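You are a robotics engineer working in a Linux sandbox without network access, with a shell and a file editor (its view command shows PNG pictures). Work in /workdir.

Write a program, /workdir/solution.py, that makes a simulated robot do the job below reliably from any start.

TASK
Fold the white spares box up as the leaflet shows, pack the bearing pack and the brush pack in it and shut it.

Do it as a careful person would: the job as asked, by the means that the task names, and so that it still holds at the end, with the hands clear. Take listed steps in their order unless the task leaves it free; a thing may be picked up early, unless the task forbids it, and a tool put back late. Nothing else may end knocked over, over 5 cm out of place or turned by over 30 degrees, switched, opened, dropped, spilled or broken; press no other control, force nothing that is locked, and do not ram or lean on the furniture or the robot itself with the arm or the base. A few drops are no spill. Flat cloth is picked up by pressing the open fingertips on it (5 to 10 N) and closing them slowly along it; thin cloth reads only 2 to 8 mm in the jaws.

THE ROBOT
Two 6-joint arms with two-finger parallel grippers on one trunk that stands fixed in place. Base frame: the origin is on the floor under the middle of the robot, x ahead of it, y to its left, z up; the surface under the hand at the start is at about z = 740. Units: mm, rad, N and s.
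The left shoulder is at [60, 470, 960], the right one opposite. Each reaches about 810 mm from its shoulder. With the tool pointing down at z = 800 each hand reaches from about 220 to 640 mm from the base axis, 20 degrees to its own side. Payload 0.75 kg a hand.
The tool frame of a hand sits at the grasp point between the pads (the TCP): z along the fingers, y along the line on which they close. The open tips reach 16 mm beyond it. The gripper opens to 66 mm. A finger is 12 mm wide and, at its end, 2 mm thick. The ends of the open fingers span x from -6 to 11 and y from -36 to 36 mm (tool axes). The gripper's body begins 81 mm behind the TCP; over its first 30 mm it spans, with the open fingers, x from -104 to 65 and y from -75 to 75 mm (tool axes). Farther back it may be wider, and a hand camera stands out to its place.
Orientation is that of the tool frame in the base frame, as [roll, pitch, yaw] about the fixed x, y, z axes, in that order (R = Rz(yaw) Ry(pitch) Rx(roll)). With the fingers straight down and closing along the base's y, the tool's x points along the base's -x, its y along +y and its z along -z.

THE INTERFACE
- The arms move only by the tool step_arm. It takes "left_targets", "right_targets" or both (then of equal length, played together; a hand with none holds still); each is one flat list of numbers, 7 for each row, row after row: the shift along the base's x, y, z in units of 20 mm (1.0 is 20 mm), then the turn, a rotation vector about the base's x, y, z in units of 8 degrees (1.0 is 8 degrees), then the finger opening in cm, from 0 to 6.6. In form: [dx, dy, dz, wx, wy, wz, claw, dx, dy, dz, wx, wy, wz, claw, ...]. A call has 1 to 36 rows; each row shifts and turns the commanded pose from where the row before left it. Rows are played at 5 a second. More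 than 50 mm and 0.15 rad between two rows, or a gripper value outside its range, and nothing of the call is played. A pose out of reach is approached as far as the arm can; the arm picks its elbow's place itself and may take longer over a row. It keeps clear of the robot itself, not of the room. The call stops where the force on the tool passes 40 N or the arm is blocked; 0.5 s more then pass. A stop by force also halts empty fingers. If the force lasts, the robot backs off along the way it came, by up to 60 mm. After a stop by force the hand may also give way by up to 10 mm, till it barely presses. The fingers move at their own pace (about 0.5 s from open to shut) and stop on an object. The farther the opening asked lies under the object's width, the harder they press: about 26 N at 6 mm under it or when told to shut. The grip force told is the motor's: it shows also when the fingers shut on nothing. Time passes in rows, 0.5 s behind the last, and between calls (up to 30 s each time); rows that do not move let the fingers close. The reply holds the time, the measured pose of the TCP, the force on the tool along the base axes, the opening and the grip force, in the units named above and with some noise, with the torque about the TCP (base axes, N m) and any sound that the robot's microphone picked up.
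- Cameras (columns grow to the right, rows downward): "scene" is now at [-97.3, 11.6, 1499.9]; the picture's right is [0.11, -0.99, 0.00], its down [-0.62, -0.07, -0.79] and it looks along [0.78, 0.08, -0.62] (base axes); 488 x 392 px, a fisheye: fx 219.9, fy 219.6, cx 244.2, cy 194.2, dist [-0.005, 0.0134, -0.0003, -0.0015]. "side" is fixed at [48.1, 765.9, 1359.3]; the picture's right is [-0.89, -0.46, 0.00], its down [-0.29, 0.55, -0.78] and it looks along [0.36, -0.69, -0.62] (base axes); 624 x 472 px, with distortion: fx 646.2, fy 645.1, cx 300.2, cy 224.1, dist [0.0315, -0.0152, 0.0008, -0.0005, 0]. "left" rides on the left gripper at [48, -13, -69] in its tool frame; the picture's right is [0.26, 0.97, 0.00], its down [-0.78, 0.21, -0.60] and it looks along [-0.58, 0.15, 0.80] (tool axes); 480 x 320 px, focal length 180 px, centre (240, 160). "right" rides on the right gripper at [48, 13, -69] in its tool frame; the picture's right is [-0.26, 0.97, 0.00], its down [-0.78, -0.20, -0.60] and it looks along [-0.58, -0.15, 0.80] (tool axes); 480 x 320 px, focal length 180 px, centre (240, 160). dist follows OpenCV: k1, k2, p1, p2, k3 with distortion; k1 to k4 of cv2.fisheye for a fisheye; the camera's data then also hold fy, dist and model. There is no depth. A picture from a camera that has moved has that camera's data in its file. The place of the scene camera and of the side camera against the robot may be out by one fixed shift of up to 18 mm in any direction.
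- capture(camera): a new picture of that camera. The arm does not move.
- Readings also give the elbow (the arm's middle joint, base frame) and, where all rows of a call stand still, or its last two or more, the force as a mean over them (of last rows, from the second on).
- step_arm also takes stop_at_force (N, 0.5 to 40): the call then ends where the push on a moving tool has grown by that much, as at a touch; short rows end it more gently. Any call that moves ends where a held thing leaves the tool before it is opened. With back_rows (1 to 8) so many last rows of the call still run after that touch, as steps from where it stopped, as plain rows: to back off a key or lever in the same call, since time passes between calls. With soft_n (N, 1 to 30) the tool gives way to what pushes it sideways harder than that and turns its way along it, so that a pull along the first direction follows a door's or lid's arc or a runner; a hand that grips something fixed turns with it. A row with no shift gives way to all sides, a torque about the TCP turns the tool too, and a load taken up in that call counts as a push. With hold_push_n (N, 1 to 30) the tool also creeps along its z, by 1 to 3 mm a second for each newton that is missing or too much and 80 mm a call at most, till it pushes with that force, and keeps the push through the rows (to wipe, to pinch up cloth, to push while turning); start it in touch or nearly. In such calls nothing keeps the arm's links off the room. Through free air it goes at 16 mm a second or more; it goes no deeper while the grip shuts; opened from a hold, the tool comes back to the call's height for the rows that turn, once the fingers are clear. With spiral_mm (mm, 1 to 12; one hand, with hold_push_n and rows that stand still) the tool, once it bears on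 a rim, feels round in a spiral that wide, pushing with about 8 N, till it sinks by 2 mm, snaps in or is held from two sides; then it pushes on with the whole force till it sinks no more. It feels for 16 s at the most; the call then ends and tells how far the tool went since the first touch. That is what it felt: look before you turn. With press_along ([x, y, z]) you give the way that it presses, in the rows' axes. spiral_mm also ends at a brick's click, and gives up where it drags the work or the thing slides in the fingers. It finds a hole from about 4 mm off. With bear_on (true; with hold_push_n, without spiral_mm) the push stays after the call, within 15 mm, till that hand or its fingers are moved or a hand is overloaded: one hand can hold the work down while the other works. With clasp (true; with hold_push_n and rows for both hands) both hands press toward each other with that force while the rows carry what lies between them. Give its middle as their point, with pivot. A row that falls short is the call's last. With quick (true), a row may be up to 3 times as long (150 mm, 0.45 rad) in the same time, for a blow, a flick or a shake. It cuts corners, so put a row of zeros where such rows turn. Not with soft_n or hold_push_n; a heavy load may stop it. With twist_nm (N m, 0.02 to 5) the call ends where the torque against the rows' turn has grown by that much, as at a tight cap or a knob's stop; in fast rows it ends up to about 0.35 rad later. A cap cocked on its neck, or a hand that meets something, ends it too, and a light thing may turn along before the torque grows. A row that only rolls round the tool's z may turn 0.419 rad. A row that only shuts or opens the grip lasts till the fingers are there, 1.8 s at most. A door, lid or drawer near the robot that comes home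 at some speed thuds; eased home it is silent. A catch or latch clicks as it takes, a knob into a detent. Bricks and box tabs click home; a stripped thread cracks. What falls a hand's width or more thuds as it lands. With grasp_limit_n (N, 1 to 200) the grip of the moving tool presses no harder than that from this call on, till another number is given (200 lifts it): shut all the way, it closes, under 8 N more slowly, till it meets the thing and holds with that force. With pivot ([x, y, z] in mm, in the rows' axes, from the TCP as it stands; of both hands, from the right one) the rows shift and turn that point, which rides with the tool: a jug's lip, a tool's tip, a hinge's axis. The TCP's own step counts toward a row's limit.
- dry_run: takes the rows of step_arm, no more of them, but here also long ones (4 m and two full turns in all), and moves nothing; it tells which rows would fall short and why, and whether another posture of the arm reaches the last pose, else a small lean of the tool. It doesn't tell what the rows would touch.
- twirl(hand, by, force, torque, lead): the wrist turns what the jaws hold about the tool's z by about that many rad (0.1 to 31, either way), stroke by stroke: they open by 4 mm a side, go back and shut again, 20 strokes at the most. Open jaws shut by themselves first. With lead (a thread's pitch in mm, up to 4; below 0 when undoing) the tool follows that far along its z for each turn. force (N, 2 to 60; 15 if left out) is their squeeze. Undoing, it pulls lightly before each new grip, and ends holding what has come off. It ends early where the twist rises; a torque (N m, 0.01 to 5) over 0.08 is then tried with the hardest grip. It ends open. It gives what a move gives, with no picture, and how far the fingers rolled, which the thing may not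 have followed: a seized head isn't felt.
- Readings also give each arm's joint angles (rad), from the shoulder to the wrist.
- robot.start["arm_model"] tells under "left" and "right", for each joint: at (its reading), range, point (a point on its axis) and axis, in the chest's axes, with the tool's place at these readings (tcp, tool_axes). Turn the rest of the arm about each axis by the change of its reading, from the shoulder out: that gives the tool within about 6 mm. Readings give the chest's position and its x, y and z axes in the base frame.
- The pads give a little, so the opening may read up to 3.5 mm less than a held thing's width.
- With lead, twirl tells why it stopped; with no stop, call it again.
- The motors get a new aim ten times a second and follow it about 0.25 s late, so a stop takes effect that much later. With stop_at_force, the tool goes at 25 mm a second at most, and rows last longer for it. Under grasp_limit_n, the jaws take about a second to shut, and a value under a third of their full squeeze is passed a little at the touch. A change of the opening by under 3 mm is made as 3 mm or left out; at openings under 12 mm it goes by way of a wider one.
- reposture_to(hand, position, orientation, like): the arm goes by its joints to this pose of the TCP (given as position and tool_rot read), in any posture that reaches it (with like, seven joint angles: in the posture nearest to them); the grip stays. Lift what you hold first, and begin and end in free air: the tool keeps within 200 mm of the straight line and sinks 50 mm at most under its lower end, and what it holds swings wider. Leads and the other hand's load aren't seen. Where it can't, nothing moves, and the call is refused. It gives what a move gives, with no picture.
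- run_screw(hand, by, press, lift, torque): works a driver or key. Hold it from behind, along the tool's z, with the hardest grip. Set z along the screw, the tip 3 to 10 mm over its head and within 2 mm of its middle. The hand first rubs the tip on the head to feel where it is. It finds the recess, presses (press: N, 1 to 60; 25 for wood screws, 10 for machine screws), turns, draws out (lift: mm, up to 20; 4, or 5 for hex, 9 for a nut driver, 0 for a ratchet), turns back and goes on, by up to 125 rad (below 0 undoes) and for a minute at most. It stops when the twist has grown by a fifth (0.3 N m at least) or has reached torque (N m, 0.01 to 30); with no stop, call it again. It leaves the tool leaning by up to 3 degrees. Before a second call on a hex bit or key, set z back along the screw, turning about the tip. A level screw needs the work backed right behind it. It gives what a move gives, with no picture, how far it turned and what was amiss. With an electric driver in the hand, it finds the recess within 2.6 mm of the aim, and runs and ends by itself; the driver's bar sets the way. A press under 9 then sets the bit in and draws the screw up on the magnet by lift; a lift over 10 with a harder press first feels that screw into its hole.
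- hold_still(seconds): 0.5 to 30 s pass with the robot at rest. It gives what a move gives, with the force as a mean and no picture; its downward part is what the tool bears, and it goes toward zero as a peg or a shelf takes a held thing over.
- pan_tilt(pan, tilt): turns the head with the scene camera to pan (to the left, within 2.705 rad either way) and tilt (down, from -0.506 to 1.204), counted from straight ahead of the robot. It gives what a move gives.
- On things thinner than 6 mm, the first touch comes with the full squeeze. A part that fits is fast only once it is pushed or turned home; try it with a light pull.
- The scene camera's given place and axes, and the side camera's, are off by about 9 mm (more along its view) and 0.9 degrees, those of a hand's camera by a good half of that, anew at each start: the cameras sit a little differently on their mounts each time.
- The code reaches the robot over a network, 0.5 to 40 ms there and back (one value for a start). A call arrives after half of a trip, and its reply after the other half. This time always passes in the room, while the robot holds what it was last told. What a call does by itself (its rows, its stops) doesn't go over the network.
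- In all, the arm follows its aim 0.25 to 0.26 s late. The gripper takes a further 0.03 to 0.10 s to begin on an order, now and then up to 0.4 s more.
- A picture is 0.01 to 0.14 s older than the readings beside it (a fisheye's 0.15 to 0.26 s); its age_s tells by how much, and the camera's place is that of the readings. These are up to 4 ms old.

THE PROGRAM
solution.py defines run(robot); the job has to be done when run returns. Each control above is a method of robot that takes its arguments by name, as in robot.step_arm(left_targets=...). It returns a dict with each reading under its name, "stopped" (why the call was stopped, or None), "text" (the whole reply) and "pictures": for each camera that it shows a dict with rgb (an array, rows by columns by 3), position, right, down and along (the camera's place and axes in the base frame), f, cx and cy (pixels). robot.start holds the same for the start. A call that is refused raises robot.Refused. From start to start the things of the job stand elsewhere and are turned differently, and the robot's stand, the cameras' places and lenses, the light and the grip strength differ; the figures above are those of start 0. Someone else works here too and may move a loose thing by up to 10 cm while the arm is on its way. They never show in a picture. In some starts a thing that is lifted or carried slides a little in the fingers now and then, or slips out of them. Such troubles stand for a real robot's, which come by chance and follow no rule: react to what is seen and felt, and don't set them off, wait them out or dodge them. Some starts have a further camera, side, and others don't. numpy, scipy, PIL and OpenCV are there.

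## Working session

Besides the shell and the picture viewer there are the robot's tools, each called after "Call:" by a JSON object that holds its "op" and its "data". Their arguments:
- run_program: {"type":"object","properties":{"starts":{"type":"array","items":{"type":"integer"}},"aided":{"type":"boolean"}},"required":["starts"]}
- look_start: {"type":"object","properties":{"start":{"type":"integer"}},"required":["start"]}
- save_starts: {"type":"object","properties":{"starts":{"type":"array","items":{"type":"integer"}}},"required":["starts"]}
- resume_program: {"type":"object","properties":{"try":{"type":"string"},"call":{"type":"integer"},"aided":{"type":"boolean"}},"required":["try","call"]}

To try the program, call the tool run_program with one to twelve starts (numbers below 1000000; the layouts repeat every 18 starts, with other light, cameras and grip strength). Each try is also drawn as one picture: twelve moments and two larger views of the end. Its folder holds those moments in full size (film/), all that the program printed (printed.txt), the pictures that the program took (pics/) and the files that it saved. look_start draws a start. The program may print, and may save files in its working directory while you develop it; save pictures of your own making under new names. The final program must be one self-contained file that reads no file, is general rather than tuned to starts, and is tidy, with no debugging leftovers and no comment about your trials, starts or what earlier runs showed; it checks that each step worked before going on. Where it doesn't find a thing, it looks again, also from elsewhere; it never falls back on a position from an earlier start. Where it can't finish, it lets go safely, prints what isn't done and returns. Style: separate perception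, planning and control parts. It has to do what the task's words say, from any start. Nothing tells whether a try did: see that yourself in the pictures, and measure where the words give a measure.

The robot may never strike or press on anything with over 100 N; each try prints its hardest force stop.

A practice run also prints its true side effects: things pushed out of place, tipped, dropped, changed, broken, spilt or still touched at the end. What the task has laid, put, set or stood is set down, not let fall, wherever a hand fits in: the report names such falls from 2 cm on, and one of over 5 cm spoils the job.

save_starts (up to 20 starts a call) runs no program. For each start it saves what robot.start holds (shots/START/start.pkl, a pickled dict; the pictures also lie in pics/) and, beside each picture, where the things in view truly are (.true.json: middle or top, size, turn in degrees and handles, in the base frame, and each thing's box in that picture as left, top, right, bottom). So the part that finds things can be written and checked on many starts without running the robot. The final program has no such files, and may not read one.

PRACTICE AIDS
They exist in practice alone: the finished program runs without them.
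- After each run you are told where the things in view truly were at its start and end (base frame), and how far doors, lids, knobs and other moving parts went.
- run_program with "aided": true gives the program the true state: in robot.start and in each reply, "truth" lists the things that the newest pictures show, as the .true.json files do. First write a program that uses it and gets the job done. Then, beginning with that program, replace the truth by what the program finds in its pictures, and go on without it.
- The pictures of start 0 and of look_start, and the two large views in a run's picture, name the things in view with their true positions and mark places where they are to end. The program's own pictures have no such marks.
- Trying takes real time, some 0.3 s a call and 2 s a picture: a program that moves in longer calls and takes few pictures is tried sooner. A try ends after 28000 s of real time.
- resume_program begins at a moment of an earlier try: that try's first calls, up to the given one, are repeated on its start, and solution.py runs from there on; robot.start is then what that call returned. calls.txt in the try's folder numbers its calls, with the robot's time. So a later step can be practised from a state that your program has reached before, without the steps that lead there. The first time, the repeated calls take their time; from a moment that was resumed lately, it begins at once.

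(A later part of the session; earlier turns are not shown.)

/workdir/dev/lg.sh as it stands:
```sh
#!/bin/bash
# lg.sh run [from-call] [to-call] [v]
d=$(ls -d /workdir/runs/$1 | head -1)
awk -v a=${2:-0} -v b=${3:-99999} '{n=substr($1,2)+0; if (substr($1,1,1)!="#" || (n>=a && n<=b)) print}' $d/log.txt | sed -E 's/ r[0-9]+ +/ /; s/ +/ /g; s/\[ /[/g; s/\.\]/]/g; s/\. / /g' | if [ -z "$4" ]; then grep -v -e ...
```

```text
truly, at the end (base frame, mm): white spares box middle [392.0, 10.0, 741.0], turned 1.0 degrees; bearing pack middle [317.0, -374.0, 748.0], turned -1.0 degrees; white spares box inside top [392.0, 12.0, 743.0], turned 1.0 degrees; brush pack middle [457.0, -375.0, 748.0], turned 0.0 degrees; white spares box right front ear middle [446.0, -67.0, 769.0], turned to 89.6 degrees (shut 90.0, open 0.0); white spares box inner wall middle [393.0, -64.0, 770.0], turned to 91.6 degrees (shut 90.0, open 0.0); white spares box front wall middle [393.0, -71.0, 769.0], turned to 89.5 degrees (shut 90.0, open 0.0); white spares box wall top middle [393.0, -68.0, 797.0], turned to 87.7 degrees (shut 90.0, open 0.0); white spares box left front ear middle [341.0, -69.0, 769.0], turned to 89.6 degrees (shut 90.0, open 0.0); white spares box right side middle [474.0, 12.0, 769.0], turned to 89.2 degrees (shut 90.0, open 0.0); white spares box left side middle [310.0, 9.0, 769.0], turned to 89.2 degrees (shut 90.0, open 0.0); white spares box right back ear middle [443.0, 88.0, 769.0], turned to 91.9 degrees (shut 90.0, open 0.0); white spares box left back ear middle [338.0, 88.0, 769.0], turned to 88.7 degrees (shut 90.0, open 0.0); white spares box back wall middle [390.0, 120.0, 741.0], turned to 0.0 degrees (shut 90.0, open 0.0); white spares box lid middle [389.0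, 224.0, 741.0], turned to -0.0 degrees (shut 90.0, open 0.0); white spares box right lid wing middle [487.0, 229.0, 742.0], turned to 0.3 degrees (shut 90.0, open 0.0)
truly, parts that move: white spares box left front ear turns from 90 (shut) to 0 (open) degrees: -0 at the start, -18.4 to 149.6 on the way, 89.6 at the end; white spares box left back ear turns from 90 (shut) to 0 (open) degrees: 0 at the start, -18.4 to 149.9 on the way, 88.7 at the end; white spares box left side turns from 90 (shut) to 0 (open) degrees: -0 at the start, -0 to 142.9 on the way, 89.2 at the end; white spares box back wall turns from 90 (shut) to 0 (open) degrees: -0 at the start, -1.5 to 0.7 on the way, 0 at the end; white spares box inner wall turns from 90 (shut) to 0 (open) degrees: -0 at the start, -0 to 133.4 on the way, 91.6 at the end; white spares box left lid wing turns from 90 (shut) to 0 (open) degrees: 0 at the start, 0 to 0.5 on the way, 0.5 at the end; white spares box wall top turns from 90 (shut) to 0 (open) degrees: -0 at the start, -0 to 89.1 on the way, 87.7 at the end; white spares box front wall turns from 90 (shut) to 0 (open) degrees: -0 at the start, -0.2 to 90.5 on the way, 89.5 at the end
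Not done: folding the box, packing the bearing pack, packing the brush pack, shutting the box (a move was stopped).
EXC

start 26: the program ran to its end; ended at 646 s after 337 calls; force stops 1, the hardest at 40 N; side effects: none; picture: runs/049_start26/film.png
truly, at the start (base frame, mm): white spares box middle [402.0, 132.0, 741.0], turned -1.0 degrees; bearing pack middle [306.0, -244.0, 748.0], turned -44.0 degrees; white spares box inside top [402.0, 133.0, 743.0], turned -1.0 degrees; brush pack middle [502.0, -156.0, 748.0], turned 35.0 degrees; white spares box inner wall middle [398.0, -39.0, 741.0], turned to -0.0 degrees (shut 90.0, open 0.0); white spares box left front ear middle [290.0, 27.0, 741.0], turned to -0.0 degrees (shut 90.0, open 0.0); white spares box wall top middle [399.0, -8.0, 741.0], turned to -0.0 degrees (shut 90.0, open 0.0); white spares box left side middle [293.0, 134.0, 741.0], turned to -0.0 degrees (shut 90.0, open 0.0); white spares box front wall middle [399.0, 23.0, 741.0], turned to -0.0 degrees (shut 90.0, open 0.0); white spares box left back ear middle [296.0, 242.0, 741.0], turned to 0.0 degrees (shut 90.0, open 0.0); white spares box right front ear middle [508.0, 22.0, 741.0], turned to -0.0 degrees (shut 90.0, open 0.0); white spares box back wall middle [405.0, 241.0, 741.0], turned to -0.0 degrees (shut 90.0, open 0.0); white spares box right side middle [511.0, 129.0, 741.0], turned to -0.0 degrees (shut 90.0, open 0.0); white spares box right back ear middle [514.0, 237.0, 741.0], turned to 0.0 degrees (shut 90.0, open 0.0); white spares box left lid wing middle [309.0, 351.0, 741.0], turned to 0.0 degrees (shut 90.0, open 0.0); white spares box lid middle [407.0, 345.0, 741.0], turned to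 0.0 degrees (shut 90.0, open 0.0)
truly, at the end (base frame, mm): white spares box middle [393.0, 24.0, 741.0], turned 0.0 degrees; bearing pack middle [313.0, -375.0, 748.0], turned -1.0 degrees; white spares box inside top [393.0, 25.0, 743.0], turned 0.0 degrees; brush pack middle [454.0, -375.0, 748.0], turned -2.0 degrees; white spares box lid flap middle [392.0, 336.0, 742.0], turned to 0.0 degrees (shut 90.0, open 0.0); white spares box left lid wing middle [294.0, 240.0, 742.0], turned to 0.4 degrees (shut 90.0, open 0.0); white spares box lid middle [392.0, 237.0, 742.0], turned to -0.0 degrees (shut 90.0, open 0.0); white spares box right lid wing middle [491.0, 241.0, 742.0], turned to 0.1 degrees (shut 90.0, open 0.0); white spares box left back ear middle [341.0, 102.0, 769.0], turned to 89.7 degrees (shut 90.0, open 0.0); white spares box back wall middle [393.0, 133.0, 742.0], turned to 0.0 degrees (shut 90.0, open 0.0); white spares box right back ear middle [446.0, 101.0, 770.0], turned to 91.9 degrees (shut 90.0, open 0.0); white spares box wall top middle [394.0, -55.0, 797.0], turned to 80.1 degrees (shut 90.0, open 0.0); white spares box left front ear middle [342.0, -55.0, 769.0], turned to 89.6 degrees (shut 90.0, open 0.0); white spares box front wall middle [394.0, -58.0, 769.0], turned to 89.6 degrees (shut 90.0, open 0.0); white spares box inner wall middle [394.0, -51.0, 771.0], turned to 99.0 degrees (shut 90.0, open 0.0); white spares box left side middle [312.0, 23.0, 769.0], turned to 90.5 degrees (shut 90.0, open 0.0)
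truly, parts that move: white spares box inner wall turns from 90 (shut) to 0 (open) degrees: -0 at the start, -0 to 128.2 on the way, 99 at the end; white spares box left front ear turns from 90 (shut) to 0 (open) degrees: -0 at the start, -18.4 to 149.7 on the way, 89.6 at the end; white spares box wall top turns from 90 (shut) to 0 (open) degrees: -0 at the start, -0 to 80.2 on the way, 80.1 at the end; white spares box left side turns from 90 (shut) to 0 (open) degrees: -0 at the start, -0 to 142.8 on the way, 90.5 at the end; white spares box front wall turns from 90 (shut) to 0 (open) degrees: -0 at the start, -0.2 to 90.5 on the way, 89.6 at the end; white spares box left back ear turns from 90 (shut) to 0 (open) degrees: 0 at the start, -18.4 to 151.4 on the way, 89.7 at the end; white spares box right front ear turns from 90 (shut) to 0 (open) degrees: -0 at the start, -17.7 to 148.8 on the way, 89.6 at the end; white spares box back wall turns from 90 (shut) to 0 (open) degrees: -0 at the start, -1.6 to 0.7 on the way, 0 at the end
Not done: folding the box, packing the bearing pack, packing the brush pack, shutting the box (a move was stopped).

start 27: the program ran to its end; ended at 757 s after 377 calls; force stops 0; side effects: none; picture: runs/049_start27/film.png
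truly, at the start (base frame, mm): white spares box middle [375.0, 45.0, 741.0], turned -5.0 degrees; bearing pack middle [303.0, -211.0, 748.0], turned 33.0 degrees; white spares box inside top [375.0, 47.0, 743.0], turned -5.0 degrees; brush pack middle [505.0, -218.0, 748.0], turned 4.0 degrees; white spares box left side middle [267.0, 56.0, 741.0], turned to -0.0 degrees (shut 90.0, open 0.0); white spares box left front ear middle [256.0, -51.0, 741.0], turned to -0.0 degrees (shut 90.0, open 0.0); white spares box left back ear middle [277.0, 163.0, 741.0], turned to 0.0 degrees (shut 90.0, open 0.0); white spares box front wall middle [365.0, -63.0, 741.0], turned to -0.0 degrees (shut 90.0, open 0.0); white spares box inner wall middle [359.0, -124.0, 741.0], turned to -0.0 degrees (shut 90.0, open 0.0); white spares box back wall middle [386.0, 154.0, 741.0], turned to -0.0 degrees (shut 90.0, open 0.0); white spares box wall top middle [362.0, -94.0, 741.0], turned to -0.0 degrees (shut 90.0, open 0.0); white spares box right side middle [484.0, 35.0, 741.0], turned to -0.0 degrees (shut 90.0, open 0.0); white spares box right front ear middle [473.0, -72.0, 741.0], turned to -0.0 degrees (shut 90.0, open 0.0); white spares box left lid wing middle [298.0, 270.0, 741.0], turned to 0.0 degrees (shut 90.0, open 0.0); white spares box right back ear middle [494.0, 142.0, 741.0], turned to 0.0 degrees (shut 90.0, open 0.0); white spares box lid middle [396.0, 258.0, 741.0], turned to 0.0 degrees (shut 90.0, open 0.0)
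truly, at the end (base frame, mm): white spares box middle [398.0, 10.0, 741.0], turned 1.0 degrees; bearing pack middle [327.0, -370.0, 748.0], turned 0.0 degrees; white spares box inside top [398.0, 12.0, 743.0], turned 1.0 degrees; brush pack middle [468.0, -368.0, 748.0], turned 0.0 degrees; white spares box right front ear middle [451.0, -67.0, 770.0], turned to 89.6 degrees (shut 90.0, open 0.0); white spares box wall top middle [399.0, -68.0, 797.0], turned to 85.1 degrees (shut 90.0, open 0.0); white spares box inner wall middle [399.0, -64.0, 770.0], turned to 94.2 degrees (shut 90.0, open 0.0); white spares box front wall middle [399.0, -71.0, 769.0], turned to 89.5 degrees (shut 90.0, open 0.0); white spares box left front ear middle [347.0, -69.0, 769.0], turned to 89.6 degrees (shut 90.0, open 0.0); white spares box right side middle [480.0, 11.0, 769.0], turned to 89.0 degrees (shut 90.0, open 0.0); white spares box left side middle [317.0, 9.0, 769.0], turned to 90.8 degrees (shut 90.0, open 0.0); white spares box right back ear middle [450.0, 89.0, 770.0], turned to 90.8 degrees (shut 90.0, open 0.0); white spares box left back ear middle [345.0, 88.0, 769.0], turned to 89.4 degrees (shut 90.0, open 0.0); white spares box back wall middle [397.0, 120.0, 741.0], turned to 0.0 degrees (shut 90.0, open 0.0); white spares box lid middle [396.0, 224.0, 741.0], turned to -0.0 degrees (shut 90.0, open 0.0); white spares box right lid wing middle [494.0, 228.0, 742.0], turned to 0.2 degrees (shut 90.0, open 0.0)
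truly, parts that move: white spares box left side turns from 90 (shut) to 0 (open) degrees: -0 at the start, -0 to 142.5 on the way, 90.8 at the end; white spares box left front ear turns from 90 (shut) to 0 (open) degrees: -0 at the start, -17.5 to 150.4 on the way, 89.6 at the end; white spares box left back ear turns from 90 (shut) to 0 (open) degrees: 0 at the start, -17.5 to 151.1 on the way, 89.4 at the end; white spares box front wall turns from 90 (shut) to 0 (open) degrees: -0 at the start, -0.2 to 90.5 on the way, 89.5 at the end; white spares box inner wall turns from 90 (shut) to 0 (open) degrees: -0 at the start, -0 to 128.9 on the way, 94.2 at the end; white spares box back wall turns from 90 (shut) to 0 (open) degrees: -0 at the start, -1.5 to 1 on the way, 0 at the end; white spares box wall top turns from 90 (shut) to 0 (open) degrees: -0 at the start, -0.1 to 86.2 on the way, 85.1 at the end; white spares box right side turns from 90 (shut) to 0 (open) degrees: -0 at the start, -0 to 140 on the way, 89 at the end
Not done: folding the box, packing the bearing pack, packing the brush pack, shutting the box (a move was stopped).
EXC

start 29: the program ran to its end; ended at 689 s after 364 calls; force stops 0; side effects: none; picture: runs/049_start29/film.png
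truly, at the start (base frame, mm): white spares box middle [442.0, 63.0, 741.0], turned -8.0 degrees; bearing pack middle [268.0, -186.0, 748.0], turned 13.0 degrees; white spares box inside top [442.0, 64.0, 743.0], turned -8.0 degrees; brush pack middle [393.0, -234.0, 748.0], turned -9.0 degrees; white spares box left side middle [334.0, 78.0, 741.0], turned to -0.0 degrees (shut 90.0, open 0.0); white spares box left front ear middle [319.0, -28.0, 741.0], turned to -0.0 degrees (shut 90.0, open 0.0); white spares box inner wall middle [417.0, -106.0, 741.0], turned to -0.0 degrees (shut 90.0, open 0.0); white spares box left back ear middle [350.0, 185.0, 741.0], turned to 0.0 degrees (shut 90.0, open 0.0); white spares box wall top middle [422.0, -76.0, 741.0], turned to -0.0 degrees (shut 90.0, open 0.0); white spares box front wall middle [426.0, -46.0, 741.0], turned to -0.0 degrees (shut 90.0, open 0.0); white spares box back wall middle [458.0, 171.0, 741.0], turned to -0.0 degrees (shut 90.0, open 0.0); white spares box right front ear middle [534.0, -60.0, 741.0], turned to -0.0 degrees (shut 90.0, open 0.0); white spares box left lid wing middle [376.0, 291.0, 741.0], turned to 0.0 degrees (shut 90.0, open 0.0); white spares box right side middle [550.0, 47.0, 741.0], turned to -0.0 degrees (shut 90.0, open 0.0); white spares box lid middle [473.0, 274.0, 741.0], turned to 0.0 degrees (shut 90.0, open 0.0); white spares box right back ear middle [566.0, 153.0, 741.0], turned to 0.0 degrees (shut 90.0, open 0.0)
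truly, at the end (base frame, mm): white spares box middle [400.0, 8.0, 741.0], turned 0.0 degrees; bearing pack middle [322.0, -372.0, 748.0], turned -1.0 degrees; white spares box inside top [400.0, 10.0, 743.0], turned 0.0 degrees; brush pack middle [466.0, -368.0, 748.0], turned 0.0 degrees; white spares box right front ear middle [452.0, -71.0, 769.0], turned to 89.6 degrees (shut 90.0, open 0.0); white spares box wall top middle [400.0, -71.0, 797.0], turned to 85.6 degrees (shut 90.0, open 0.0); white spares box inner wall middle [400.0, -67.0, 770.0], turned to 93.6 degrees (shut 90.0, open 0.0); white spares box front wall middle [400.0, -74.0, 769.0], turned to 89.5 degrees (shut 90.0, open 0.0); white spares box left front ear middle [348.0, -70.0, 769.0], turned to 89.6 degrees (shut 90.0, open 0.0); white spares box right side middle [482.0, 7.0, 769.0], turned to 89.1 degrees (shut 90.0, open 0.0); white spares box left side middle [319.0, 9.0, 769.0], turned to 90.4 degrees (shut 90.0, open 0.0); white spares box right back ear middle [454.0, 84.0, 769.0], turned to 92.2 degrees (shut 90.0, open 0.0); white spares box left back ear middle [349.0, 86.0, 769.0], turned to 90.2 degrees (shut 90.0, open 0.0); white spares box back wall middle [401.0, 117.0, 741.0], turned to -0.0 degrees (shut 90.0, open 0.0); white spares box lid middle [402.0, 221.0, 741.0], turned to -0.0 degrees (shut 90.0, open 0.0); white spares box right lid wing middle [500.0, 224.0, 742.0], turned to 0.1 degrees (shut 90.0, open 0.0)
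truly, parts that move: white spares box left side turns from 90 (shut) to 0 (open) degrees: -0 at the start, -0 to 144.6 on the way, 90.4 at the end; white spares box left front ear turns from 90 (shut) to 0 (open) degrees: -0 at the start, -23.2 to 149.7 on the way, 89.6 at the end; white spares box inner wall turns from 90 (shut) to 0 (open) degrees: -0 at the start, -0 to 132.1 on the way, 93.6 at the end; white spares box left back ear turns from 90 (shut) to 0 (open) degrees: 0 at the start, -23.1 to 152.3 on the way, 90.2 at the end; white spares box wall top turns from 90 (shut) to 0 (open) degrees: -0 at the start, -0 to 86.4 on the way, 85.6 at the end; white spares box front wall turns from 90 (shut) to 0 (open) degrees: -0 at the start, -0.2 to 90.5 on the way, 89.5 at the end; white spares box back wall turns from 90 (shut) to 0 (open) degrees: -0 at the start, -1.6 to 0.7 on the way, -0 at the end; white spares box right front ear turns from 90 (shut) to 0 (open) degrees: -0 at the start, -16.3 to 149 on the way, 89.6 at the end
Not done: folding the box, packing the bearing pack, packing the brush pack, shutting the box (a move was stopped).
EXC

start 32: the program ran to its end; ended at 1227 s after 590 calls; force stops 0; side effects: none; picture: runs/049_start32/film.png
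truly, at the start (base frame, mm): white spares box middle [452.0, 123.0, 741.0], turned -4.0 degrees; bearing pack middle [291.0, -177.0, 748.0], turned -34.0 degrees; white spares box inside top [452.0, 124.0, 743.0], turned -4.0 degrees; brush pack middle [464.0, -177.0, 748.0], turned -28.0 degrees; white spares box left side middle [343.0, 130.0, 741.0], turned to -0.0 degrees (shut 90.0, open 0.0); white spares box left back ear middle [350.0, 237.0, 741.0], turned to 0.0 degrees (shut 90.0, open 0.0); white spares box left front ear middle [337.0, 22.0, 741.0], turned to -0.0 degrees (shut 90.0, open 0.0); white spares box back wall middle [459.0, 232.0, 741.0], turned to -0.0 degrees (shut 90.0, open 0.0); white spares box front wall middle [445.0, 14.0, 741.0], turned to -0.0 degrees (shut 90.0, open 0.0); white spares box inner wall middle [441.0, -48.0, 741.0], turned to -0.0 degrees (shut 90.0, open 0.0); white spares box wall top middle [443.0, -17.0, 741.0], turned to -0.0 degrees (shut 90.0, open 0.0); white spares box left lid wing middle [368.0, 345.0, 741.0], turned to 0.0 degrees (shut 90.0, open 0.0); white spares box right side middle [561.0, 116.0, 741.0], turned to -0.0 degrees (shut 90.0, open 0.0); white spares box lid middle [466.0, 335.0, 741.0], turned to 0.0 degrees (shut 90.0, open 0.0); white spares box right back ear middle [568.0, 223.0, 741.0], turned to 0.0 degrees (shut 90.0, open 0.0); white spares box right front ear middle [554.0, 8.0, 741.0], turned to -0.0 degrees (shut 90.0, open 0.0)
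truly, at the end (base frame, mm): white spares box middle [382.0, -29.0, 741.0], turned -1.0 degrees; bearing pack middle [380.0, -49.0, 751.0], turned 1.0 degrees; white spares box inside top [382.0, -28.0, 743.0], turned -1.0 degrees; brush pack middle [380.0, 8.0, 751.0], turned 0.0 degrees; white spares box wall top middle [382.0, -108.0, 797.0], turned to 85.1 degrees (shut 90.0, open 0.0); white spares box left front ear middle [330.0, -107.0, 769.0], turned to 89.6 degrees (shut 90.0, open 0.0); white spares box front wall middle [382.0, -111.0, 769.0], turned to 89.5 degrees (shut 90.0, open 0.0); white spares box inner wall middle [382.0, -104.0, 770.0], turned to 94.2 degrees (shut 90.0, open 0.0); white spares box lid flap middle [382.0, -100.0, 769.0], turned to 85.8 degrees (shut 90.0, open 0.0); white spares box right front ear middle [434.0, -108.0, 769.0], turned to 89.6 degrees (shut 90.0, open 0.0); white spares box left back ear middle [331.0, 50.0, 769.0], turned to 89.5 degrees (shut 90.0, open 0.0); white spares box back wall middle [383.0, 53.0, 769.0], turned to 87.8 degrees (shut 90.0, open 0.0); white spares box left side middle [301.0, -29.0, 769.0], turned to 90.9 degrees (shut 90.0, open 0.0); white spares box left lid wing middle [306.0, -24.0, 773.0], turned to 92.3 degrees (shut 90.0, open 0.0); white spares box lid middle [382.0, -22.0, 794.0], turned to 94.0 degrees (shut 90.0, open 0.0); white spares box right back ear middle [435.0, 49.0, 769.0], turned to 89.5 degrees (shut 90.0, open 0.0)
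truly, parts that move: white spares box left side turns from 90 (shut) to 0 (open) degrees: -0 at the start, -0 to 142.1 on the way, 90.9 at the end; white spares box left back ear turns from 90 (shut) to 0 (open) degrees: 0 at the start, -15.6 to 152.2 on the way, 89.5 at the end; white spares box left front ear turns from 90 (shut) to 0 (open) degrees: -0 at the start, -15.6 to 149.8 on the way, 89.6 at the end; white spares box back wall turns from 90 (shut) to 0 (open) degrees: -0 at the start, -1.6 to 90.5 on the way, 87.8 at the end; white spares box front wall turns from 90 (shut) to 0 (open) degrees: -0 at the start, -0.2 to 90.5 on the way, 89.5 at the end; white spares box inner wall turns from 90 (shut) to 0 (open) degrees: -0 at the start, -0 to 125.3 on the way, 94.2 at the end; white spares box wall top turns from 90 (shut) to 0 (open) degrees: -0 at the start, -0 to 86.8 on the way, 85.1 at the end; white spares box left lid wing turns from 90 (shut) to 0 (open) degrees: 0 at the start, 0 to 155.6 on the way, 92.3 at the end

start 34: the program ran to its end; ended at 589 s after 318 calls; force stops 0; side effects: spares box front is still touched; spares box inner is still touched; picture: runs/049_start34/film.png
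truly, at the start (base frame, mm): white spares box middle [426.0, 77.0, 741.0], turned 8.0 degrees; bearing pack middle [291.0, -228.0, 748.0], turned -30.0 degrees; white spares box inside top [426.0, 79.0, 743.0], turned 8.0 degrees; brush pack middle [411.0, -244.0, 748.0], turned -20.0 degrees; white spares box left side middle [318.0, 61.0, 741.0], turned to -0.0 degrees (shut 90.0, open 0.0); white spares box left back ear middle [302.0, 168.0, 741.0], turned to 0.0 degrees (shut 90.0, open 0.0); white spares box back wall middle [410.0, 185.0, 741.0], turned to -0.0 degrees (shut 90.0, open 0.0); white spares box left front ear middle [334.0, -45.0, 741.0], turned to -0.0 degrees (shut 90.0, open 0.0); white spares box front wall middle [442.0, -31.0, 741.0], turned to -0.0 degrees (shut 90.0, open 0.0); white spares box inner wall middle [451.0, -92.0, 741.0], turned to -0.0 degrees (shut 90.0, open 0.0); white spares box wall top middle [446.0, -62.0, 741.0], turned to -0.0 degrees (shut 90.0, open 0.0); white spares box right side middle [534.0, 93.0, 741.0], turned to -0.0 degrees (shut 90.0, open 0.0); white spares box left lid wing middle [297.0, 277.0, 741.0], turned to 0.0 degrees (shut 90.0, open 0.0); white spares box right back ear middle [518.0, 199.0, 741.0], turned to 0.0 degrees (shut 90.0, open 0.0); white spares box lid middle [395.0, 288.0, 741.0], turned to 0.0 degrees (shut 90.0, open 0.0); white spares box right front ear middle [549.0, -13.0, 741.0], turned to -0.0 degrees (shut 90.0, open 0.0)
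truly, at the end (base frame, mm): white spares box middle [395.0, 5.0, 745.0], turned 1.0 degrees; bearing pack middle [318.0, -375.0, 748.0], turned 0.0 degrees; white spares box inside top [395.0, 6.0, 746.0], turned 1.0 degrees; brush pack middle [461.0, -374.0, 748.0], turned 0.0 degrees; white spares box right front ear middle [449.0, -72.0, 775.0], turned to 90.0 degrees (shut 90.0, open 0.0); white spares box inner wall middle [396.0, -70.0, 777.0], turned to 120.3 degrees (shut 90.0, open 0.0); white spares box front wall middle [396.0, -76.0, 774.0], turned to 90.5 degrees (shut 90.0, open 0.0); white spares box wall top middle [396.0, -73.0, 803.0], turned to 57.9 degrees (shut 90.0, open 0.0); white spares box left front ear middle [344.0, -74.0, 773.0], turned to 90.0 degrees (shut 90.0, open 0.0); white spares box right side middle [477.0, 6.0, 773.0], turned to 87.9 degrees (shut 90.0, open 0.0); white spares box left side middle [313.0, 4.0, 772.0], turned to 89.8 degrees (shut 90.0, open 0.0); white spares box right back ear middle [447.0, 83.0, 773.0], turned to 91.7 degrees (shut 90.0, open 0.0); white spares box left back ear middle [342.0, 83.0, 771.0], turned to 89.8 degrees (shut 90.0, open 0.0); white spares box back wall middle [394.0, 114.0, 743.0], turned to 0.0 degrees (shut 90.0, open 0.0); white spares box lid middle [392.0, 218.0, 743.0], turned to 0.4 degrees (shut 90.0, open 0.0); white spares box right lid wing middle [490.0, 223.0, 743.0], turned to 0.3 degrees (shut 90.0, open 0.0)
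truly, parts that move: white spares box left side turns from 90 (shut) to 0 (open) degrees: -0 at the start, -0 to 142.5 on the way, 89.8 at the end; white spares box left back ear turns from 90 (shut) to 0 (open) degrees: 0 at the start, -17.3 to 151.5 on the way, 89.8 at the end; white spares box back wall turns from 90 (shut) to 0 (open) degrees: -0 at the start, -1.1 to 0.9 on the way, 0 at the end; white spares box left front ear turns from 90 (shut) to 0 (open) degrees: -0 at the start, -17.3 to 149.4 on the way, 90 at the end; white spares box front wall turns from 90 (shut) to 0 (open) degrees: -0 at the start, -0.2 to 90.5 on the way, 90.5 at the end; white spares box inner wall turns from 90 (shut) to 0 (open) degrees: -0 at the start, -0 to 129.1 on the way, 120.3 at the end; white spares box wall top turns from 90 (shut) to 0 (open) degrees: -0 at the start, -0.3 to 57.9 on the way, 57.9 at the end; white spares box right side turns from 90 (shut) to 0 (open) degrees: -0 at the start, -0 to 141.5 on the way, 87.9 at the end
Not done: folding the box, packing the bearing pack, packing the brush pack, shutting the box (a move was stopped).
EXC
```

```bash
cd /workdir && for s in 18 26; do echo == $s; tail -60 runs/049_start$s/log.txt | grep -v " fit " | sed -E 's/ r[0-9]+ +/ /; s/ +/ /g; s/\[ /[/g; s/\.\]/]/g; s/\. / /g' | cut -c1-200; done
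```

```text
== 18
#357 t674 FAIL in work : a move was stopped
#357 t674 -- let_go 
#358 t675 TOUCH l tip[-72.6 -82.8 103.9] lag[-0.1 0 0.4] F[2 -4 -2] w0.0 | L=89 LB=89 I=92 LF=90 F=90 R=89 RB=91 T=87 RF=90 
#359 t676 !! left hand out of reach, approached as far as the arm can: row 1 (row 1: the arm would meet the other arm; short by 41.0 mm and 0.017 rad)
#359 t676 free l tip[-72.7 -83 104.4] lag[0 0 0] F[2 -5 -2] w0.0 | STOPPED
#360 t676 !! left hand out of reach, approached as far as the arm can: row 1 (row 1: the arm would meet the other arm; short by 44.0 mm and 0.105 rad)
#360 t676 free l tip[-72.8 -83 104.7] lag[0 0 0] F[2 -4 -2] w0.0 | STOPPED
#360 t676 FAIL in let_go : a move was stopped
#360 t676 FAIL in fold_front : a move was stopped
#360 t676 -- let_go 
#361 t677 TOUCH l tip[-72.8 -82.9 105 ] lag[-0 0.1 0.3] F[1 -5 -1] w0.0 | L=89 LB=89 I=92 LF=90 F=90 R=89 RB=91 T=87 RF=90 
#362 t678 !! left hand out of reach, approached as far as the arm can: row 1 (row 1: the arm would meet the other arm; short by 40.0 mm and 0.017 rad)
#362 t678 free l tip[-72.8 -83 105.3] lag[0 0 0] F[2 -4 -2] w0.0 | STOPPED
#363 t679 !! left hand out of reach, approached as far as the arm can: row 1 (row 1: the arm would meet the other arm; short by 41.0 mm and 0.105 rad)
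#363 t679 free l tip[-72.9 -83 105.5] lag[0 0 0] F[2 -5 -2] w0.0 | STOPPED
#363 t679 FAIL in let_go : a move was stopped
#363 t679 wall": (0, 92), "inner wall": (8, 112)})
 ^^^^^^^^^^^^^^^^^^^^^^^^^^^^^^^^^^^^^^^^^^^^^^^^
 File "solution.py", line 1685, in achieve
 trouble = self.try_to(lambda: attempt(count)) or trouble
 ~~~~~~~~~~~^^^^^^^^^^^^^^^^^^^^^^^^
 File "solution.py", line 1468, in try_to
 self.let_go()
 ~~~~~~~~~~~^^
 File "solution.py", line 1944, in g
 try: out=f(s,*a,**k)
 ~^^^^^^^^^^
 File "solution.py", line 1461, in let_go
 self.go_to_rest(side)
 ~~~~~~~~~~~~~~~^^^^^^
 File "solution.py", line 1447, in go_to_rest
 self.perform(rest(side), np.eye(4))
 ~~~~~~~~~~~~^^^^^^^^^^^^^^^^^^^^^^^
 File "solution.py", line 1427, in perform
 raise Failure("a move was stopped")
<run_path>.Failure: a move was stopped

During handling of the above exception, another exception occurred:

Traceback (most recent call last):
 File "solution.py", line 1966, in run
 else: job.do_all(SKIP)
 ~~~~~~~~~~^^^^^^
 File "solution.py", line 1843, in do_all
 return self.let_go()
 ~~~~~~~~~~~^^
 File "solution.py", line 1944, in g
 try: out=f(s,*a,**k)
 ~^^^^^^^^^^
 File "solution.py", line 1461, in let_go
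 self.go_to_rest(side)
 ~~~~~~~~~~~~~~~^^^^^^
 File "solution.py", line 1447, in go_to_rest
 self.perform(rest(side), np.eye(4))
 ~~~~~~~~~~~~^^^^^^^^^^^^^^^^^^^^^^^
 File "solution.py", line 1427, in perform
 raise Failure("a move was stopped")
<run_path>.Failure: a move was stopped

#363 t679 >> end (388.0,14.5,741.8,-0.1) err [-8.8 2.3 1.8 -1.5] F=90/90 T=87/87 I=92/92 L=90/89 LF=90/90 LB=91/89 R=89/89 RF=90/90 RB=91/91
== 26
#289 t557 >> look cpu0.3 (386.5,30.1,739.5,0.5) err [1.3 5.5 -0.5 0.7] I=27/26 L=85/85 LF=89/88 LB=88/90 R=85/85 RF=88/88 RB=91/92
#290 t560 free r tip[-92.3 -427.3 246.3] lag[-1.9 2 1.9] F[4 1 0] w65.6 | 
#291 t565 free l tip[-84.7 63.9 106.8] lag[0.8 0.9 -2.7] F[-2 3 2] w45.6 | 
#292 t565 >> confirm left cpu0.1 (385.8,30.8,739.5,0.7) err [0.6 6.2 -0.5 0.9] I=27/26 L=85/85 LF=89/88 LB=88/90 R=85/85 RF=88/88 RB=91/92
#293 t566 free l tip[-85.7 42.5 60.4] lag[-0.2 2.8 0.6] F[-3 2 1] w45.6 | 
#294 t566 free l tip[-85.5 24.8 29.9] lag[-0 -0.2 1.9] F[-2 2 2] w45.6 | 
#295 t568 TOUCH l tip[-83.5 23.6 29.7] lag[-2 -1.4 1.7] F[-4 3 4] w1.8 | I=26 LF=88 T=1 L=90 LB=90 RF=88 R=85 RB=92 
#296 t569 TOUCH l tip[-83 23.5 29.5] lag[-1.5 -1.5 1.5] F[-3 5 18] w2.0 | I=26 LF=88 T=1 L=90 LB=90 RF=88 R=85 RB=92 
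#297 t571 free r tip[41.8 -192 115.5] lag[-0.2 -2.3 -0.3] F[-3 -3 1] w65.6 | 
#298 t571 >> confirm right cpu0.1 (384.2,28.1,739.5,0.9) err [1 3.9 -0.5 0.9] I=27/26 L=85/91 LF=89/88 LB=88/90 R=85/85 RF=88/88 RB=91/92
#299 t573 free r tip[41.7 -189.6 55.1] lag[-0.3 0.1 0.2] F[1 2 2] w65.6 | 
#300 t573 free r tip[43.1 -189.8 35 ] lag[1.1 -0.1 0.2] F[-5 -1 3] w65.6 | 
#301 t574 free r tip[42.8 -176.4 30.5] lag[0.8 0.2 -0.4] F[-4 -2 2] w65.6 | 
#302 t579 TOUCH r tip[49.3 -54.8 78.7] lag[7.3 1.5 14.2] F[-5 -7 10] w64.8 | I=27 LF=89 T=2 L=90 F=83 LB=90 RF=89 R=85 RB=92 
#304 t586 TOUCH r tip[41.4 -101.5 64.5] lag[-0.6 0.8 0.1] F[5 4 -1] w65.6 | I=27 LF=89 T=1 L=90 F=46 LB=90 RF=88 R=85 RB=92 
#305 t589 free r tip[41.1 -146.3 133.9] lag[-0.9 1 -0.5] F[6 4 -2] w65.6 | 
#306 t591 free r tip[42 -213.7 75 ] lag[-0 1.5 1.3] F[2 0 2] w49.6 | 
#307 t592 free r tip[43.8 -173.7 52.2] lag[1.8 -1.4 0 ] F[-5 -2 3] w49.6 | 
#308 t598 TOUCH r tip[42.6 -67.3 68.1] lag[0.6 -0.2 3.6] F[-1 -1 -1] w55.6 | I=41 LF=90 T=7 L=90 F=90 LB=90 RF=90 R=85 RB=92 
#309 t599 TOUCH r tip[42.4 -62.9 48 ] lag[0.4 0 1.4] F[-4 -5 4] w50.2 | I=87 LF=90 T=13 L=90 F=90 LB=90 RF=90 R=85 RB=92 
#310 t600 TOUCH r tip[41.3 -69.3 27.8] lag[-0.7 -1 -3.9] F[-4 -2 8] w37.2 | I=128 LF=90 T=18 L=90 F=90 LB=90 RF=90 R=86 RB=92 
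#311 t603 TOUCH r tip[37 -71 19.2] lag[-5 1.6 -6.9] F[-5 -5 4] w29.6 | I=126 LF=90 T=32 L=90 F=90 LB=90 RF=90 R=87 RB=92 
#312 t604 TOUCH r tip[34 -72.8 20.9] lag[-8 4.2 -7.1] F[6 11 -3] w27.2 | I=125 LF=90 T=30 L=90 F=90 LB=90 RF=90 R=87 RB=92 
#313 t605 TOUCH r tip[33.9 -73.8 21.6] lag[-8.1 3.2 -6.4] F[4 9 -0] w19.2 | I=126 LF=90 T=36 L=90 F=90 LB=90 RF=90 R=87 RB=92 
#314 t608 TOUCH r tip[34.4 -75.4 22.6] lag[-7.6 2.8 -3.4] F[2 5 -0] w15.0 | I=124 LF=90 T=44 L=90 F=90 LB=90 RF=90 R=87 RB=92 
#315 t610 TOUCH r tip[35.4 -76.4 22.5] lag[-6.6 1.8 -3.5] F[3 6 -1] w11.6 | I=124 LF=90 T=50 L=90 F=90 LB=90 RF=90 R=88 RB=92 
#316 t612 TOUCH l tip[-79.6 25.4 27.5] lag[0.2 -2.5 -0.5] F[-2 1 1] w29.8 | I=122 LF=90 T=56 L=90 F=90 LB=90 RF=90 R=88 RB=92 
#317 t614 free l tip[-82.9 21.2 109.8] lag[-1.4 -3.8 1.8] F[1 -1 -3] w29.8 | 
#318 t616 free l tip[-110.2 31.2 128.4] lag[-0.2 1.2 -1.6] F[-1 5 0] w0.0 | 
#319 t617 free l tip[-77.6 -77.3 119.1] lag[-0.6 -0.3 1.1] F[-3 8 0] w0.0 | 
#320 t618 free l tip[-63.3 -75.5 77.7] lag[-0.8 2 -2.8] F[-4 7 1] w0.0 | 
#321 t620 TOUCH r tip[40.1 -78.5 26 ] lag[-1.9 -0.3 -0 ] F[3 3 -2] w8.6 | I=120 LF=90 T=59 L=90 F=90 LB=90 RF=90 R=88 RB=92 
#322 t621 free l tip[-57.6 -79.1 71.6] lag[0.4 -1.6 2.2] F[-2 7 2] w0.0 | 
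#323 t622 TOUCH l tip[-55.6 -81 63.4] lag[-1.3 -3.5 2.9] F[-5 7 15] w0.0 | I=119 LF=90 T=60 L=91 F=90 LB=90 RF=90 B=-1 R=88 RB=92 
#324 t624 TOUCH l tip[-55.2 -81.8 63 ] lag[-1.3 -4.3 3.6] F[-4 1 24] w0.0 | I=118 LF=90 T=62 L=91 F=90 LB=90 RF=90 B=-2 R=88 RB=92 
#325 t626 TOUCH l tip[-55.1 -81.4 62 ] lag[-1.6 -3.9 3.5] F[-5 7 26] w0.0 | I=109 LF=90 T=71 L=90 F=90 LB=90 RF=90 B=-1 R=88 RB=92 
#326 t628 !! heard: click, click
#326 t628 TOUCH r tip[41.3 -79.6 26.3] lag[-0.7 -1.4 0.3] F[2 0 -7] w8.4 | I=100 LF=90 T=80 L=90 F=90 LB=90 RF=90 R=89 RB=92 
#327 t629 TOUCH l tip[-54.9 -80.8 61.2] lag[-1.4 -3.3 2.8] F[-5 3 27] w0.0 | I=100 LF=90 T=80 L=90 F=90 LB=90 RF=90 R=89 RB=92 
#328 t630 !! stopped in row 2 (left hand): the force on the tool passed its limit at 40 N (the readings are from after the stop); the commanded pose is now the measured one
#328 t630 TOUCH r tip[41.2 -80.4 26.6] lag[0 0 0] F[-3 -3 0] w20.0 | I=99 LF=90 T=80 L=90 F=90 LB=90 RF=90 R=89 RB=92 STOPPED
#328 t630 FAIL in work : a move was stopped
#328 t630 -- let_go 
#329 t632 TOUCH r tip[41.2 -80.9 26.6] lag[-0 -0.5 -0 ] F[-2 -3 -0] w36.0 | I=99 LF=90 T=80 L=90 F=90 LB=90 RF=90 R=89 RB=92 
#330 t633 free r tip[37.4 -91.5 85.1] lag[-3.9 -10.6 -41.5] F[4 2 -19] w36.0 | 
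#331 t634 !! stopped in row 3 (right hand): the arm was blocked; the commanded pose is now the measured one
#331 t634 free r tip[34.5 -118.2 67.5] lag[0 0 0] F[-4 -3 -0] w36.0 | STOPPED
#331 t634 FAIL in let_go : a move was stopped
#331 t634 FAIL in fold_front : a move was stopped
#331 t634 -- let_go 
#332 t636 TOUCH r tip[35.1 -117.3 67.8] lag[0.6 1 0.3] F[2 3 0] w52.0 | I=99 LF=90 T=80 L=90 F=90 LB=90 RF=90 R=89 RB=92 
#333 t637 free r tip[41 -111.7 156 ] lag[0.7 0.7 -11.5] F[-5 -6 -2] w52.0 | 
#334 t640 free r tip[-89.7 -424.7 250 ] lag[1.1 2 5.5] F[3 1 2] w52.0 | 
#335 t641 TOUCH l tip[-44 -95.7 93.1] lag[9.6 -18.2 34.6] F[0 -0 -4] w0.0 | I=99 LF=90 T=80 L=90 F=90 LB=90 RF=90 R=89 RB=92 
#336 t643 free l tip[-61.7 -96.3 205.5] lag[3.9 -3.6 14.9] F[0 -2 -3] w0.0 | 
#337 t646 free l tip[-80.2 371.9 251.7] lag[-1.6 -1.3 7.3] F[4 -1 2] w0.0 | 
#337 t646 >> end (384.2,28.1,739.5,0.9) err [-9.1 4.5 -0.5 0.5] F=90/90 T=87/80 I=92/99 L=90/90 LF=90/90 LB=88/90 R=89/89 RF=90/90 RB=91/92
```

```bash
cd /workdir && bash dev/lg.sh 049_start18 335 358 v | grep -v " fit " | sed -E 's/ (LB|RB|LF|RF|R)=[0-9]+//g'; for s in 25 27 29 34; do echo == $s; grep -n -m3 -B7 "!! .*\(reach\|stopped\)" runs/049_start$s/log.txt | head -9| grep -v " fit " | sed -E 's/ r[0-9]+ +/ /; s/ +/ /g; s/\[ /[/g; s/\.\]/]/g; s/\. / /g; s/ (LB|RB|LF|RF|R)=[0-9]+//g' | cut -c1-200; done
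```

```text
#335 t636 TOUCH r tip[40.1 -79.1 25.2] lag[-1.9 -0.9 -0.8] F[5 6 -2] w8.6 | L=92 I=120 F=90 T=60 
#336 t637 free l tip[-57.3 -80 72.6] lag[0.7 -2.5 3.2] F[-2 8 1] w0.0 | 
#337 t639 TOUCH l tip[-55.8 -81 64.1] lag[-1.5 -3.5 3.7] F[-6 9 16] w0.0 | L=92 B=-1 I=119 F=90 T=61 
#338 t640 TOUCH l tip[-55.5 -82.3 63.8] lag[-1.5 -4.8 4.4] F[-6 11 22] w0.0 | L=92 B=-2 I=118 F=90 T=62 
#339 t642 TOUCH l tip[-55 -82.4 63.2] lag[-1.4 -4.9 4.8] F[-7 10 28] w0.0 | L=92 B=-1 I=112 F=90 T=68 
#340 t644 TOUCH r tip[42.6 -82.2 25.7] lag[0.6 -4 -0.3] F[-1 -4 -8] w8.3 | L=92 I=112 F=90 T=68 
#341 t646 TOUCH r tip[42.9 -82.8 26.4] lag[0.9 -4.6 0.4] F[-3 -5 -7] w8.6 | L=92 I=111 F=90 T=69 
#342 t647 TOUCH r tip[43.1 -80.6 29.1] lag[1.1 -2.4 3.1] F[-2 -3 -2] w13.0 | L=92 I=109 LW=1 F=90 T=70 
#344 t651 free l tip[-60.9 -70.6 80.3] lag[1.6 3.9 -0.3] F[3 -6 -1] w0.0 | 
#345 t653 TOUCH r tip[41.9 -78.1 30.9] lag[-0.1 0.1 4.9] F[1 2 -0] w8.6 | L=88 I=120 LW=1 F=90 T=59 
#346 t654 free l tip[-57.1 -73.5 70.2] lag[0.9 1 0.7] F[-4 10 0] w0.0 | 
#347 t655 TOUCH l tip[-55.5 -76.9 62.1] lag[-1.1 -2.4 1.6] F[-5 9 16] w0.0 | L=88 B=-2 I=118 LW=1 F=90 T=62 
#348 t657 TOUCH l tip[-54.6 -78.7 61.9] lag[-0.6 -4.2 2.5] F[-5 6 24] w0.0 | L=88 B=-2 I=116 F=90 T=64 
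#349 t659 TOUCH l tip[-54.3 -80.6 61.4] lag[-0.7 -6.1 3 ] F[-7 13 28] w0.0 | L=88 B=-2 I=113 F=90 D=-1 T=67 
#350 t660 TOUCH r tip[44.7 -81.1 30.1] lag[2.7 -2.9 4.1] F[5 3 0] w8.6 | L=88 B=-2 I=113 F=90 D=-1 T=67 
#351 t662 TOUCH r tip[44.9 -80.9 30 ] lag[2.9 -2.7 4 ] F[6 3 -1] w9.0 | L=88 B=-2 I=110 F=90 D=-1 T=70 
#352 t663 !! heard: click, click
#352 t663 TOUCH r tip[42.9 -80.9 30.1] lag[0.9 -2.7 4.1] F[-2 -2 -1] w11.9 | L=89 B=-2 I=94 F=90 D=-1 T=85 
#354 t666 TOUCH l tip[-53.1 -80.1 59.2] lag[0.5 -5.6 0.8] F[-4 9 26] w0.0 | L=89 B=-2 I=92 F=90 D=-1 T=88 
#355 t668 TOUCH r tip[43.3 -78.7 31.5] lag[1.3 -0.5 5.5] F[3 2 -2] w30.2 | L=89 B=-2 I=92 F=90 D=-1 T=88 
#357 t674 !! left hand out of reach, approached as far as the arm can: row 4 (row 4: the arm would meet the other arm; short by 14.0 mm and 0.0 rad)
#357 t674 free l tip[-72.5 -82.8 103.5] lag[0 0 0] F[3 -3 -2] w0.0 | STOPPED
#357 t674 FAIL in work : a move was stopped
#357 t674 -- let_go 
#358 t675 TOUCH l tip[-72.6 -82.8 103.9] lag[-0.1 0 0.4] F[2 -4 -2] w0.0 | L=89 I=92 F=90 T=87 
 ^^^^^^^^^^^^^^^^^^^^^^^^^^^^^^^^^^^^^^^^^^^^^^^^
 File "solution.py", line 1685, in achieve
 trouble = self.try_to(lambda: attempt(count)) or trouble
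 ~~~~~~~~~~~^^^^^^^^^^^^^^^^^^^^^^^^
 File "solution.py", line 1468, in try_to
 self.let_go()
 ~~~~~~~~~~~^^
 File "solution.py", line 1944, in g
 try: out=f(s,*a,**k)
 ~^^^^^^^^^^
 File "solution.py", line 1461, in let_go
 self.go_to_rest(side)
 ~~~~~~~~~~~~~~~^^^^^^
 File "solution.py", line 1447, in go_to_rest
 self.perform(rest(side), np.eye(4))
 ~~~~~~~~~~~~^^^^^^^^^^^^^^^^^^^^^^^
 File "solution.py", line 1427, in perform
 raise Failure("a move was stopped")
<run_path>.Failure: a move was stopped

During handling of the above exception, another exception occurred:

Traceback (most recent call last):
 File "solution.py", line 1966, in run
 else: job.do_all(SKIP)
 ~~~~~~~~~~^^^^^^
 File "solution.py", line 1843, in do_all
 return self.let_go()
 ~~~~~~~~~~~^^
 File "solution.py", line 1944, in g
 try: out=f(s,*a,**k)
 ~^^^^^^^^^^
 File "solution.py", line 1461, in let_go
 self.go_to_rest(side)
 ~~~~~~~~~~~~~~~^^^^^^
 File "solution.py", line 1447, in go_to_rest
 self.perform(rest(side), np.eye(4))
 ~~~~~~~~~~~~^^^^^^^^^^^^^^^^^^^^^^^
 File "solution.py", line 1427, in perform
 raise Failure("a move was stopped")
<run_path>.Failure: a move was stopped

== 25
405-#340 t638 TOUCH l tip[-55.1 -82.1 63.7] lag[-1.5 -4.6 5.2] F[-3 -1 31] w0.0 | L=90 B=-2 I=117 T=63 F=90 
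406-#341 t640 TOUCH r tip[42.4 -78.5 21.5] lag[0.4 -0.3 -4.5] F[0 -2 -5] w8.7 | L=90 B=-1 I=112 T=67 F=90 
407-#342 t642 TOUCH r tip[42.9 -78.6 21 ] lag[0.9 -0.4 -5 ] F[1 -2 -4] w8.7 | L=90 B=-1 I=108 T=72 F=90 
408-#343 t643 !! heard: click, click
409-#343 t643 TOUCH r tip[41.9 -76.9 21.1] lag[-0.1 1.3 -4.9] F[2 1 0] w12.8 | L=89 I=96 T=85 F=90 
410-#345 t646 TOUCH l tip[-53.8 -80.3 60.6] lag[-0.2 -2.8 2.1] F[-5 8 23] w0.0 | L=89 I=91 T=89 F=90 
411-#346 t648 TOUCH r tip[41.4 -77.1 20.9] lag[-0.6 1.1 -5.1] F[-2 -2 -0] w29.6 | L=89 I=91 T=89 F=90 
412:#348 t654 !! left hand out of reach, approached as far as the arm can: row 3 (row 3: the arm would meet the other arm; short by 16.0 mm and 0.0 rad)
413-#348 t654 free l tip[-62.4 -78.5 81.7] lag[0 0 0] F[-0 1 -4] w0.0 | STOPPED
== 27
432-#364 t738 free l tip[-56 -80.7 74 ] lag[1.9 -3.2 4.6] F[-1 3 2] w0.0 | 
433-#365 t740 TOUCH l tip[-55.6 -80.4 63.5] lag[-1.2 -2.9 3.1] F[-2 -1 16] w0.0 | L=91 F=90 I=119 B=-1 T=61 
434-#366 t742 TOUCH l tip[-55.3 -81.2 63.3] lag[-1.4 -3.7 4 ] F[-6 10 24] w0.0 | L=91 F=90 I=117 B=-2 T=63 
435-#367 t744 !! heard: click, click
436-#367 t744 TOUCH l tip[-55 -80.8 61.3] lag[-1.5 -3.3 2.9] F[-4 4 30] w0.0 | L=91 F=90 I=100 B=-1 T=81 
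437-#368 t744 TOUCH l tip[-55.1 -80.9 61.4] lag[-1.5 -3.4 3 ] F[-6 8 27] w0.0 | L=91 F=90 I=100 B=-1 T=81 
438-#369 t746 TOUCH r tip[42.7 -79.4 28.7] lag[0.7 -1.2 2.7] F[1 2 -2] w30.4 | L=91 F=90 I=97 T=84 
439:#371 t752 !! left hand out of reach, approached as far as the arm can: row 4 (row 4: the arm would meet the other arm; short by 22.0 mm and 0.0 rad)
440-#371 t752 free l tip[-69.8 -80.1 94 ] lag[0 0 0] F[0 -3 -3] w0.0 | STOPPED
== 29
52-#39 t63 >> locate_pack brush pack cpu0.1 -> (391.7,-238.3,740.0,-11.9) (439.7,60.4,740.8,-8.6) err [-2.7 -2.1 0.8 -0.4] 
53-#39 t63 -- carry_pack bearing pack 30.0
54-#41 t74 free r tip[-134.7 -271.8 139.9] lag[2.1 1 0.7] F[-2 -3 0] w66.0 | 
55-#43 t75 free r tip[-136.3 -271.3 36.2] lag[-1.2 -1.7 -0 ] F[0 1 1] w66.0 | 
56-#44 t76 free r tip[-136.2 -270.4 6.9] lag[-1.2 -0.8 0.8] F[-1 -1 2] w66.0 | 
57-#45 t77 TOUCH r tip[-135 -269 6.1] lag[0.1 0.6 -0.1] F[-0 -1 10] w47.6 | 
58-#46 t78 free r tip[-133.4 -266.7 37.8] lag[1.6 2.9 1.6] F[-0 -1 -6] w47.6 | 
59:#47 t80 !! stopped in row 8 (right hand): the held thing left the tool; the commanded pose is now the measured one
--
== 34
360-#298 t555 free r tip[41.1 -215.7 72.2] lag[-0.9 0.4 -0.8] F[2 0 2] w47.0 | 
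361-#299 t556 free r tip[42.8 -176.1 51.1] lag[0.8 -2.9 -0.5] F[-4 -2 3] w47.0 | 
362-#300 t562 TOUCH r tip[43.7 -66.2 69.9] lag[1.7 0.9 5.4] F[-1 -2 -1] w55.9 | L=90 F=90 I=41 T=8 
363-#301 t563 TOUCH r tip[44.2 -61.9 48.4] lag[2.2 1 1.9] F[-4 -4 4] w50.3 | L=90 F=89 I=89 T=13 
364-#302 t565 TOUCH r tip[42.2 -69 25.8] lag[0.2 -0.6 -6 ] F[-4 -3 8] w37.7 | L=90 F=90 I=129 T=19 
365-#303 t567 TOUCH r tip[39.8 -70.5 20.2] lag[-2.2 2.1 -5.9] F[-3 -3 3] w30.0 | L=90 F=90 I=127 T=30 
366-#304 t568 TOUCH r tip[36.4 -71.9 21.9] lag[-5.6 5.1 -6.1] F[5 11 -2] w27.8 | L=90 F=90 I=126 T=30 
367:#305 t570 !! stopped in row 1 (right hand): the held thing left the tool; the commanded pose is now the measured one
368-#305 t570 TOUCH r tip[36.9 -72.9 24.7] lag[0 0 0] F[-1 -2 -1] w18.9 | L=91 F=90 I=125 T=38 STOPPED
```

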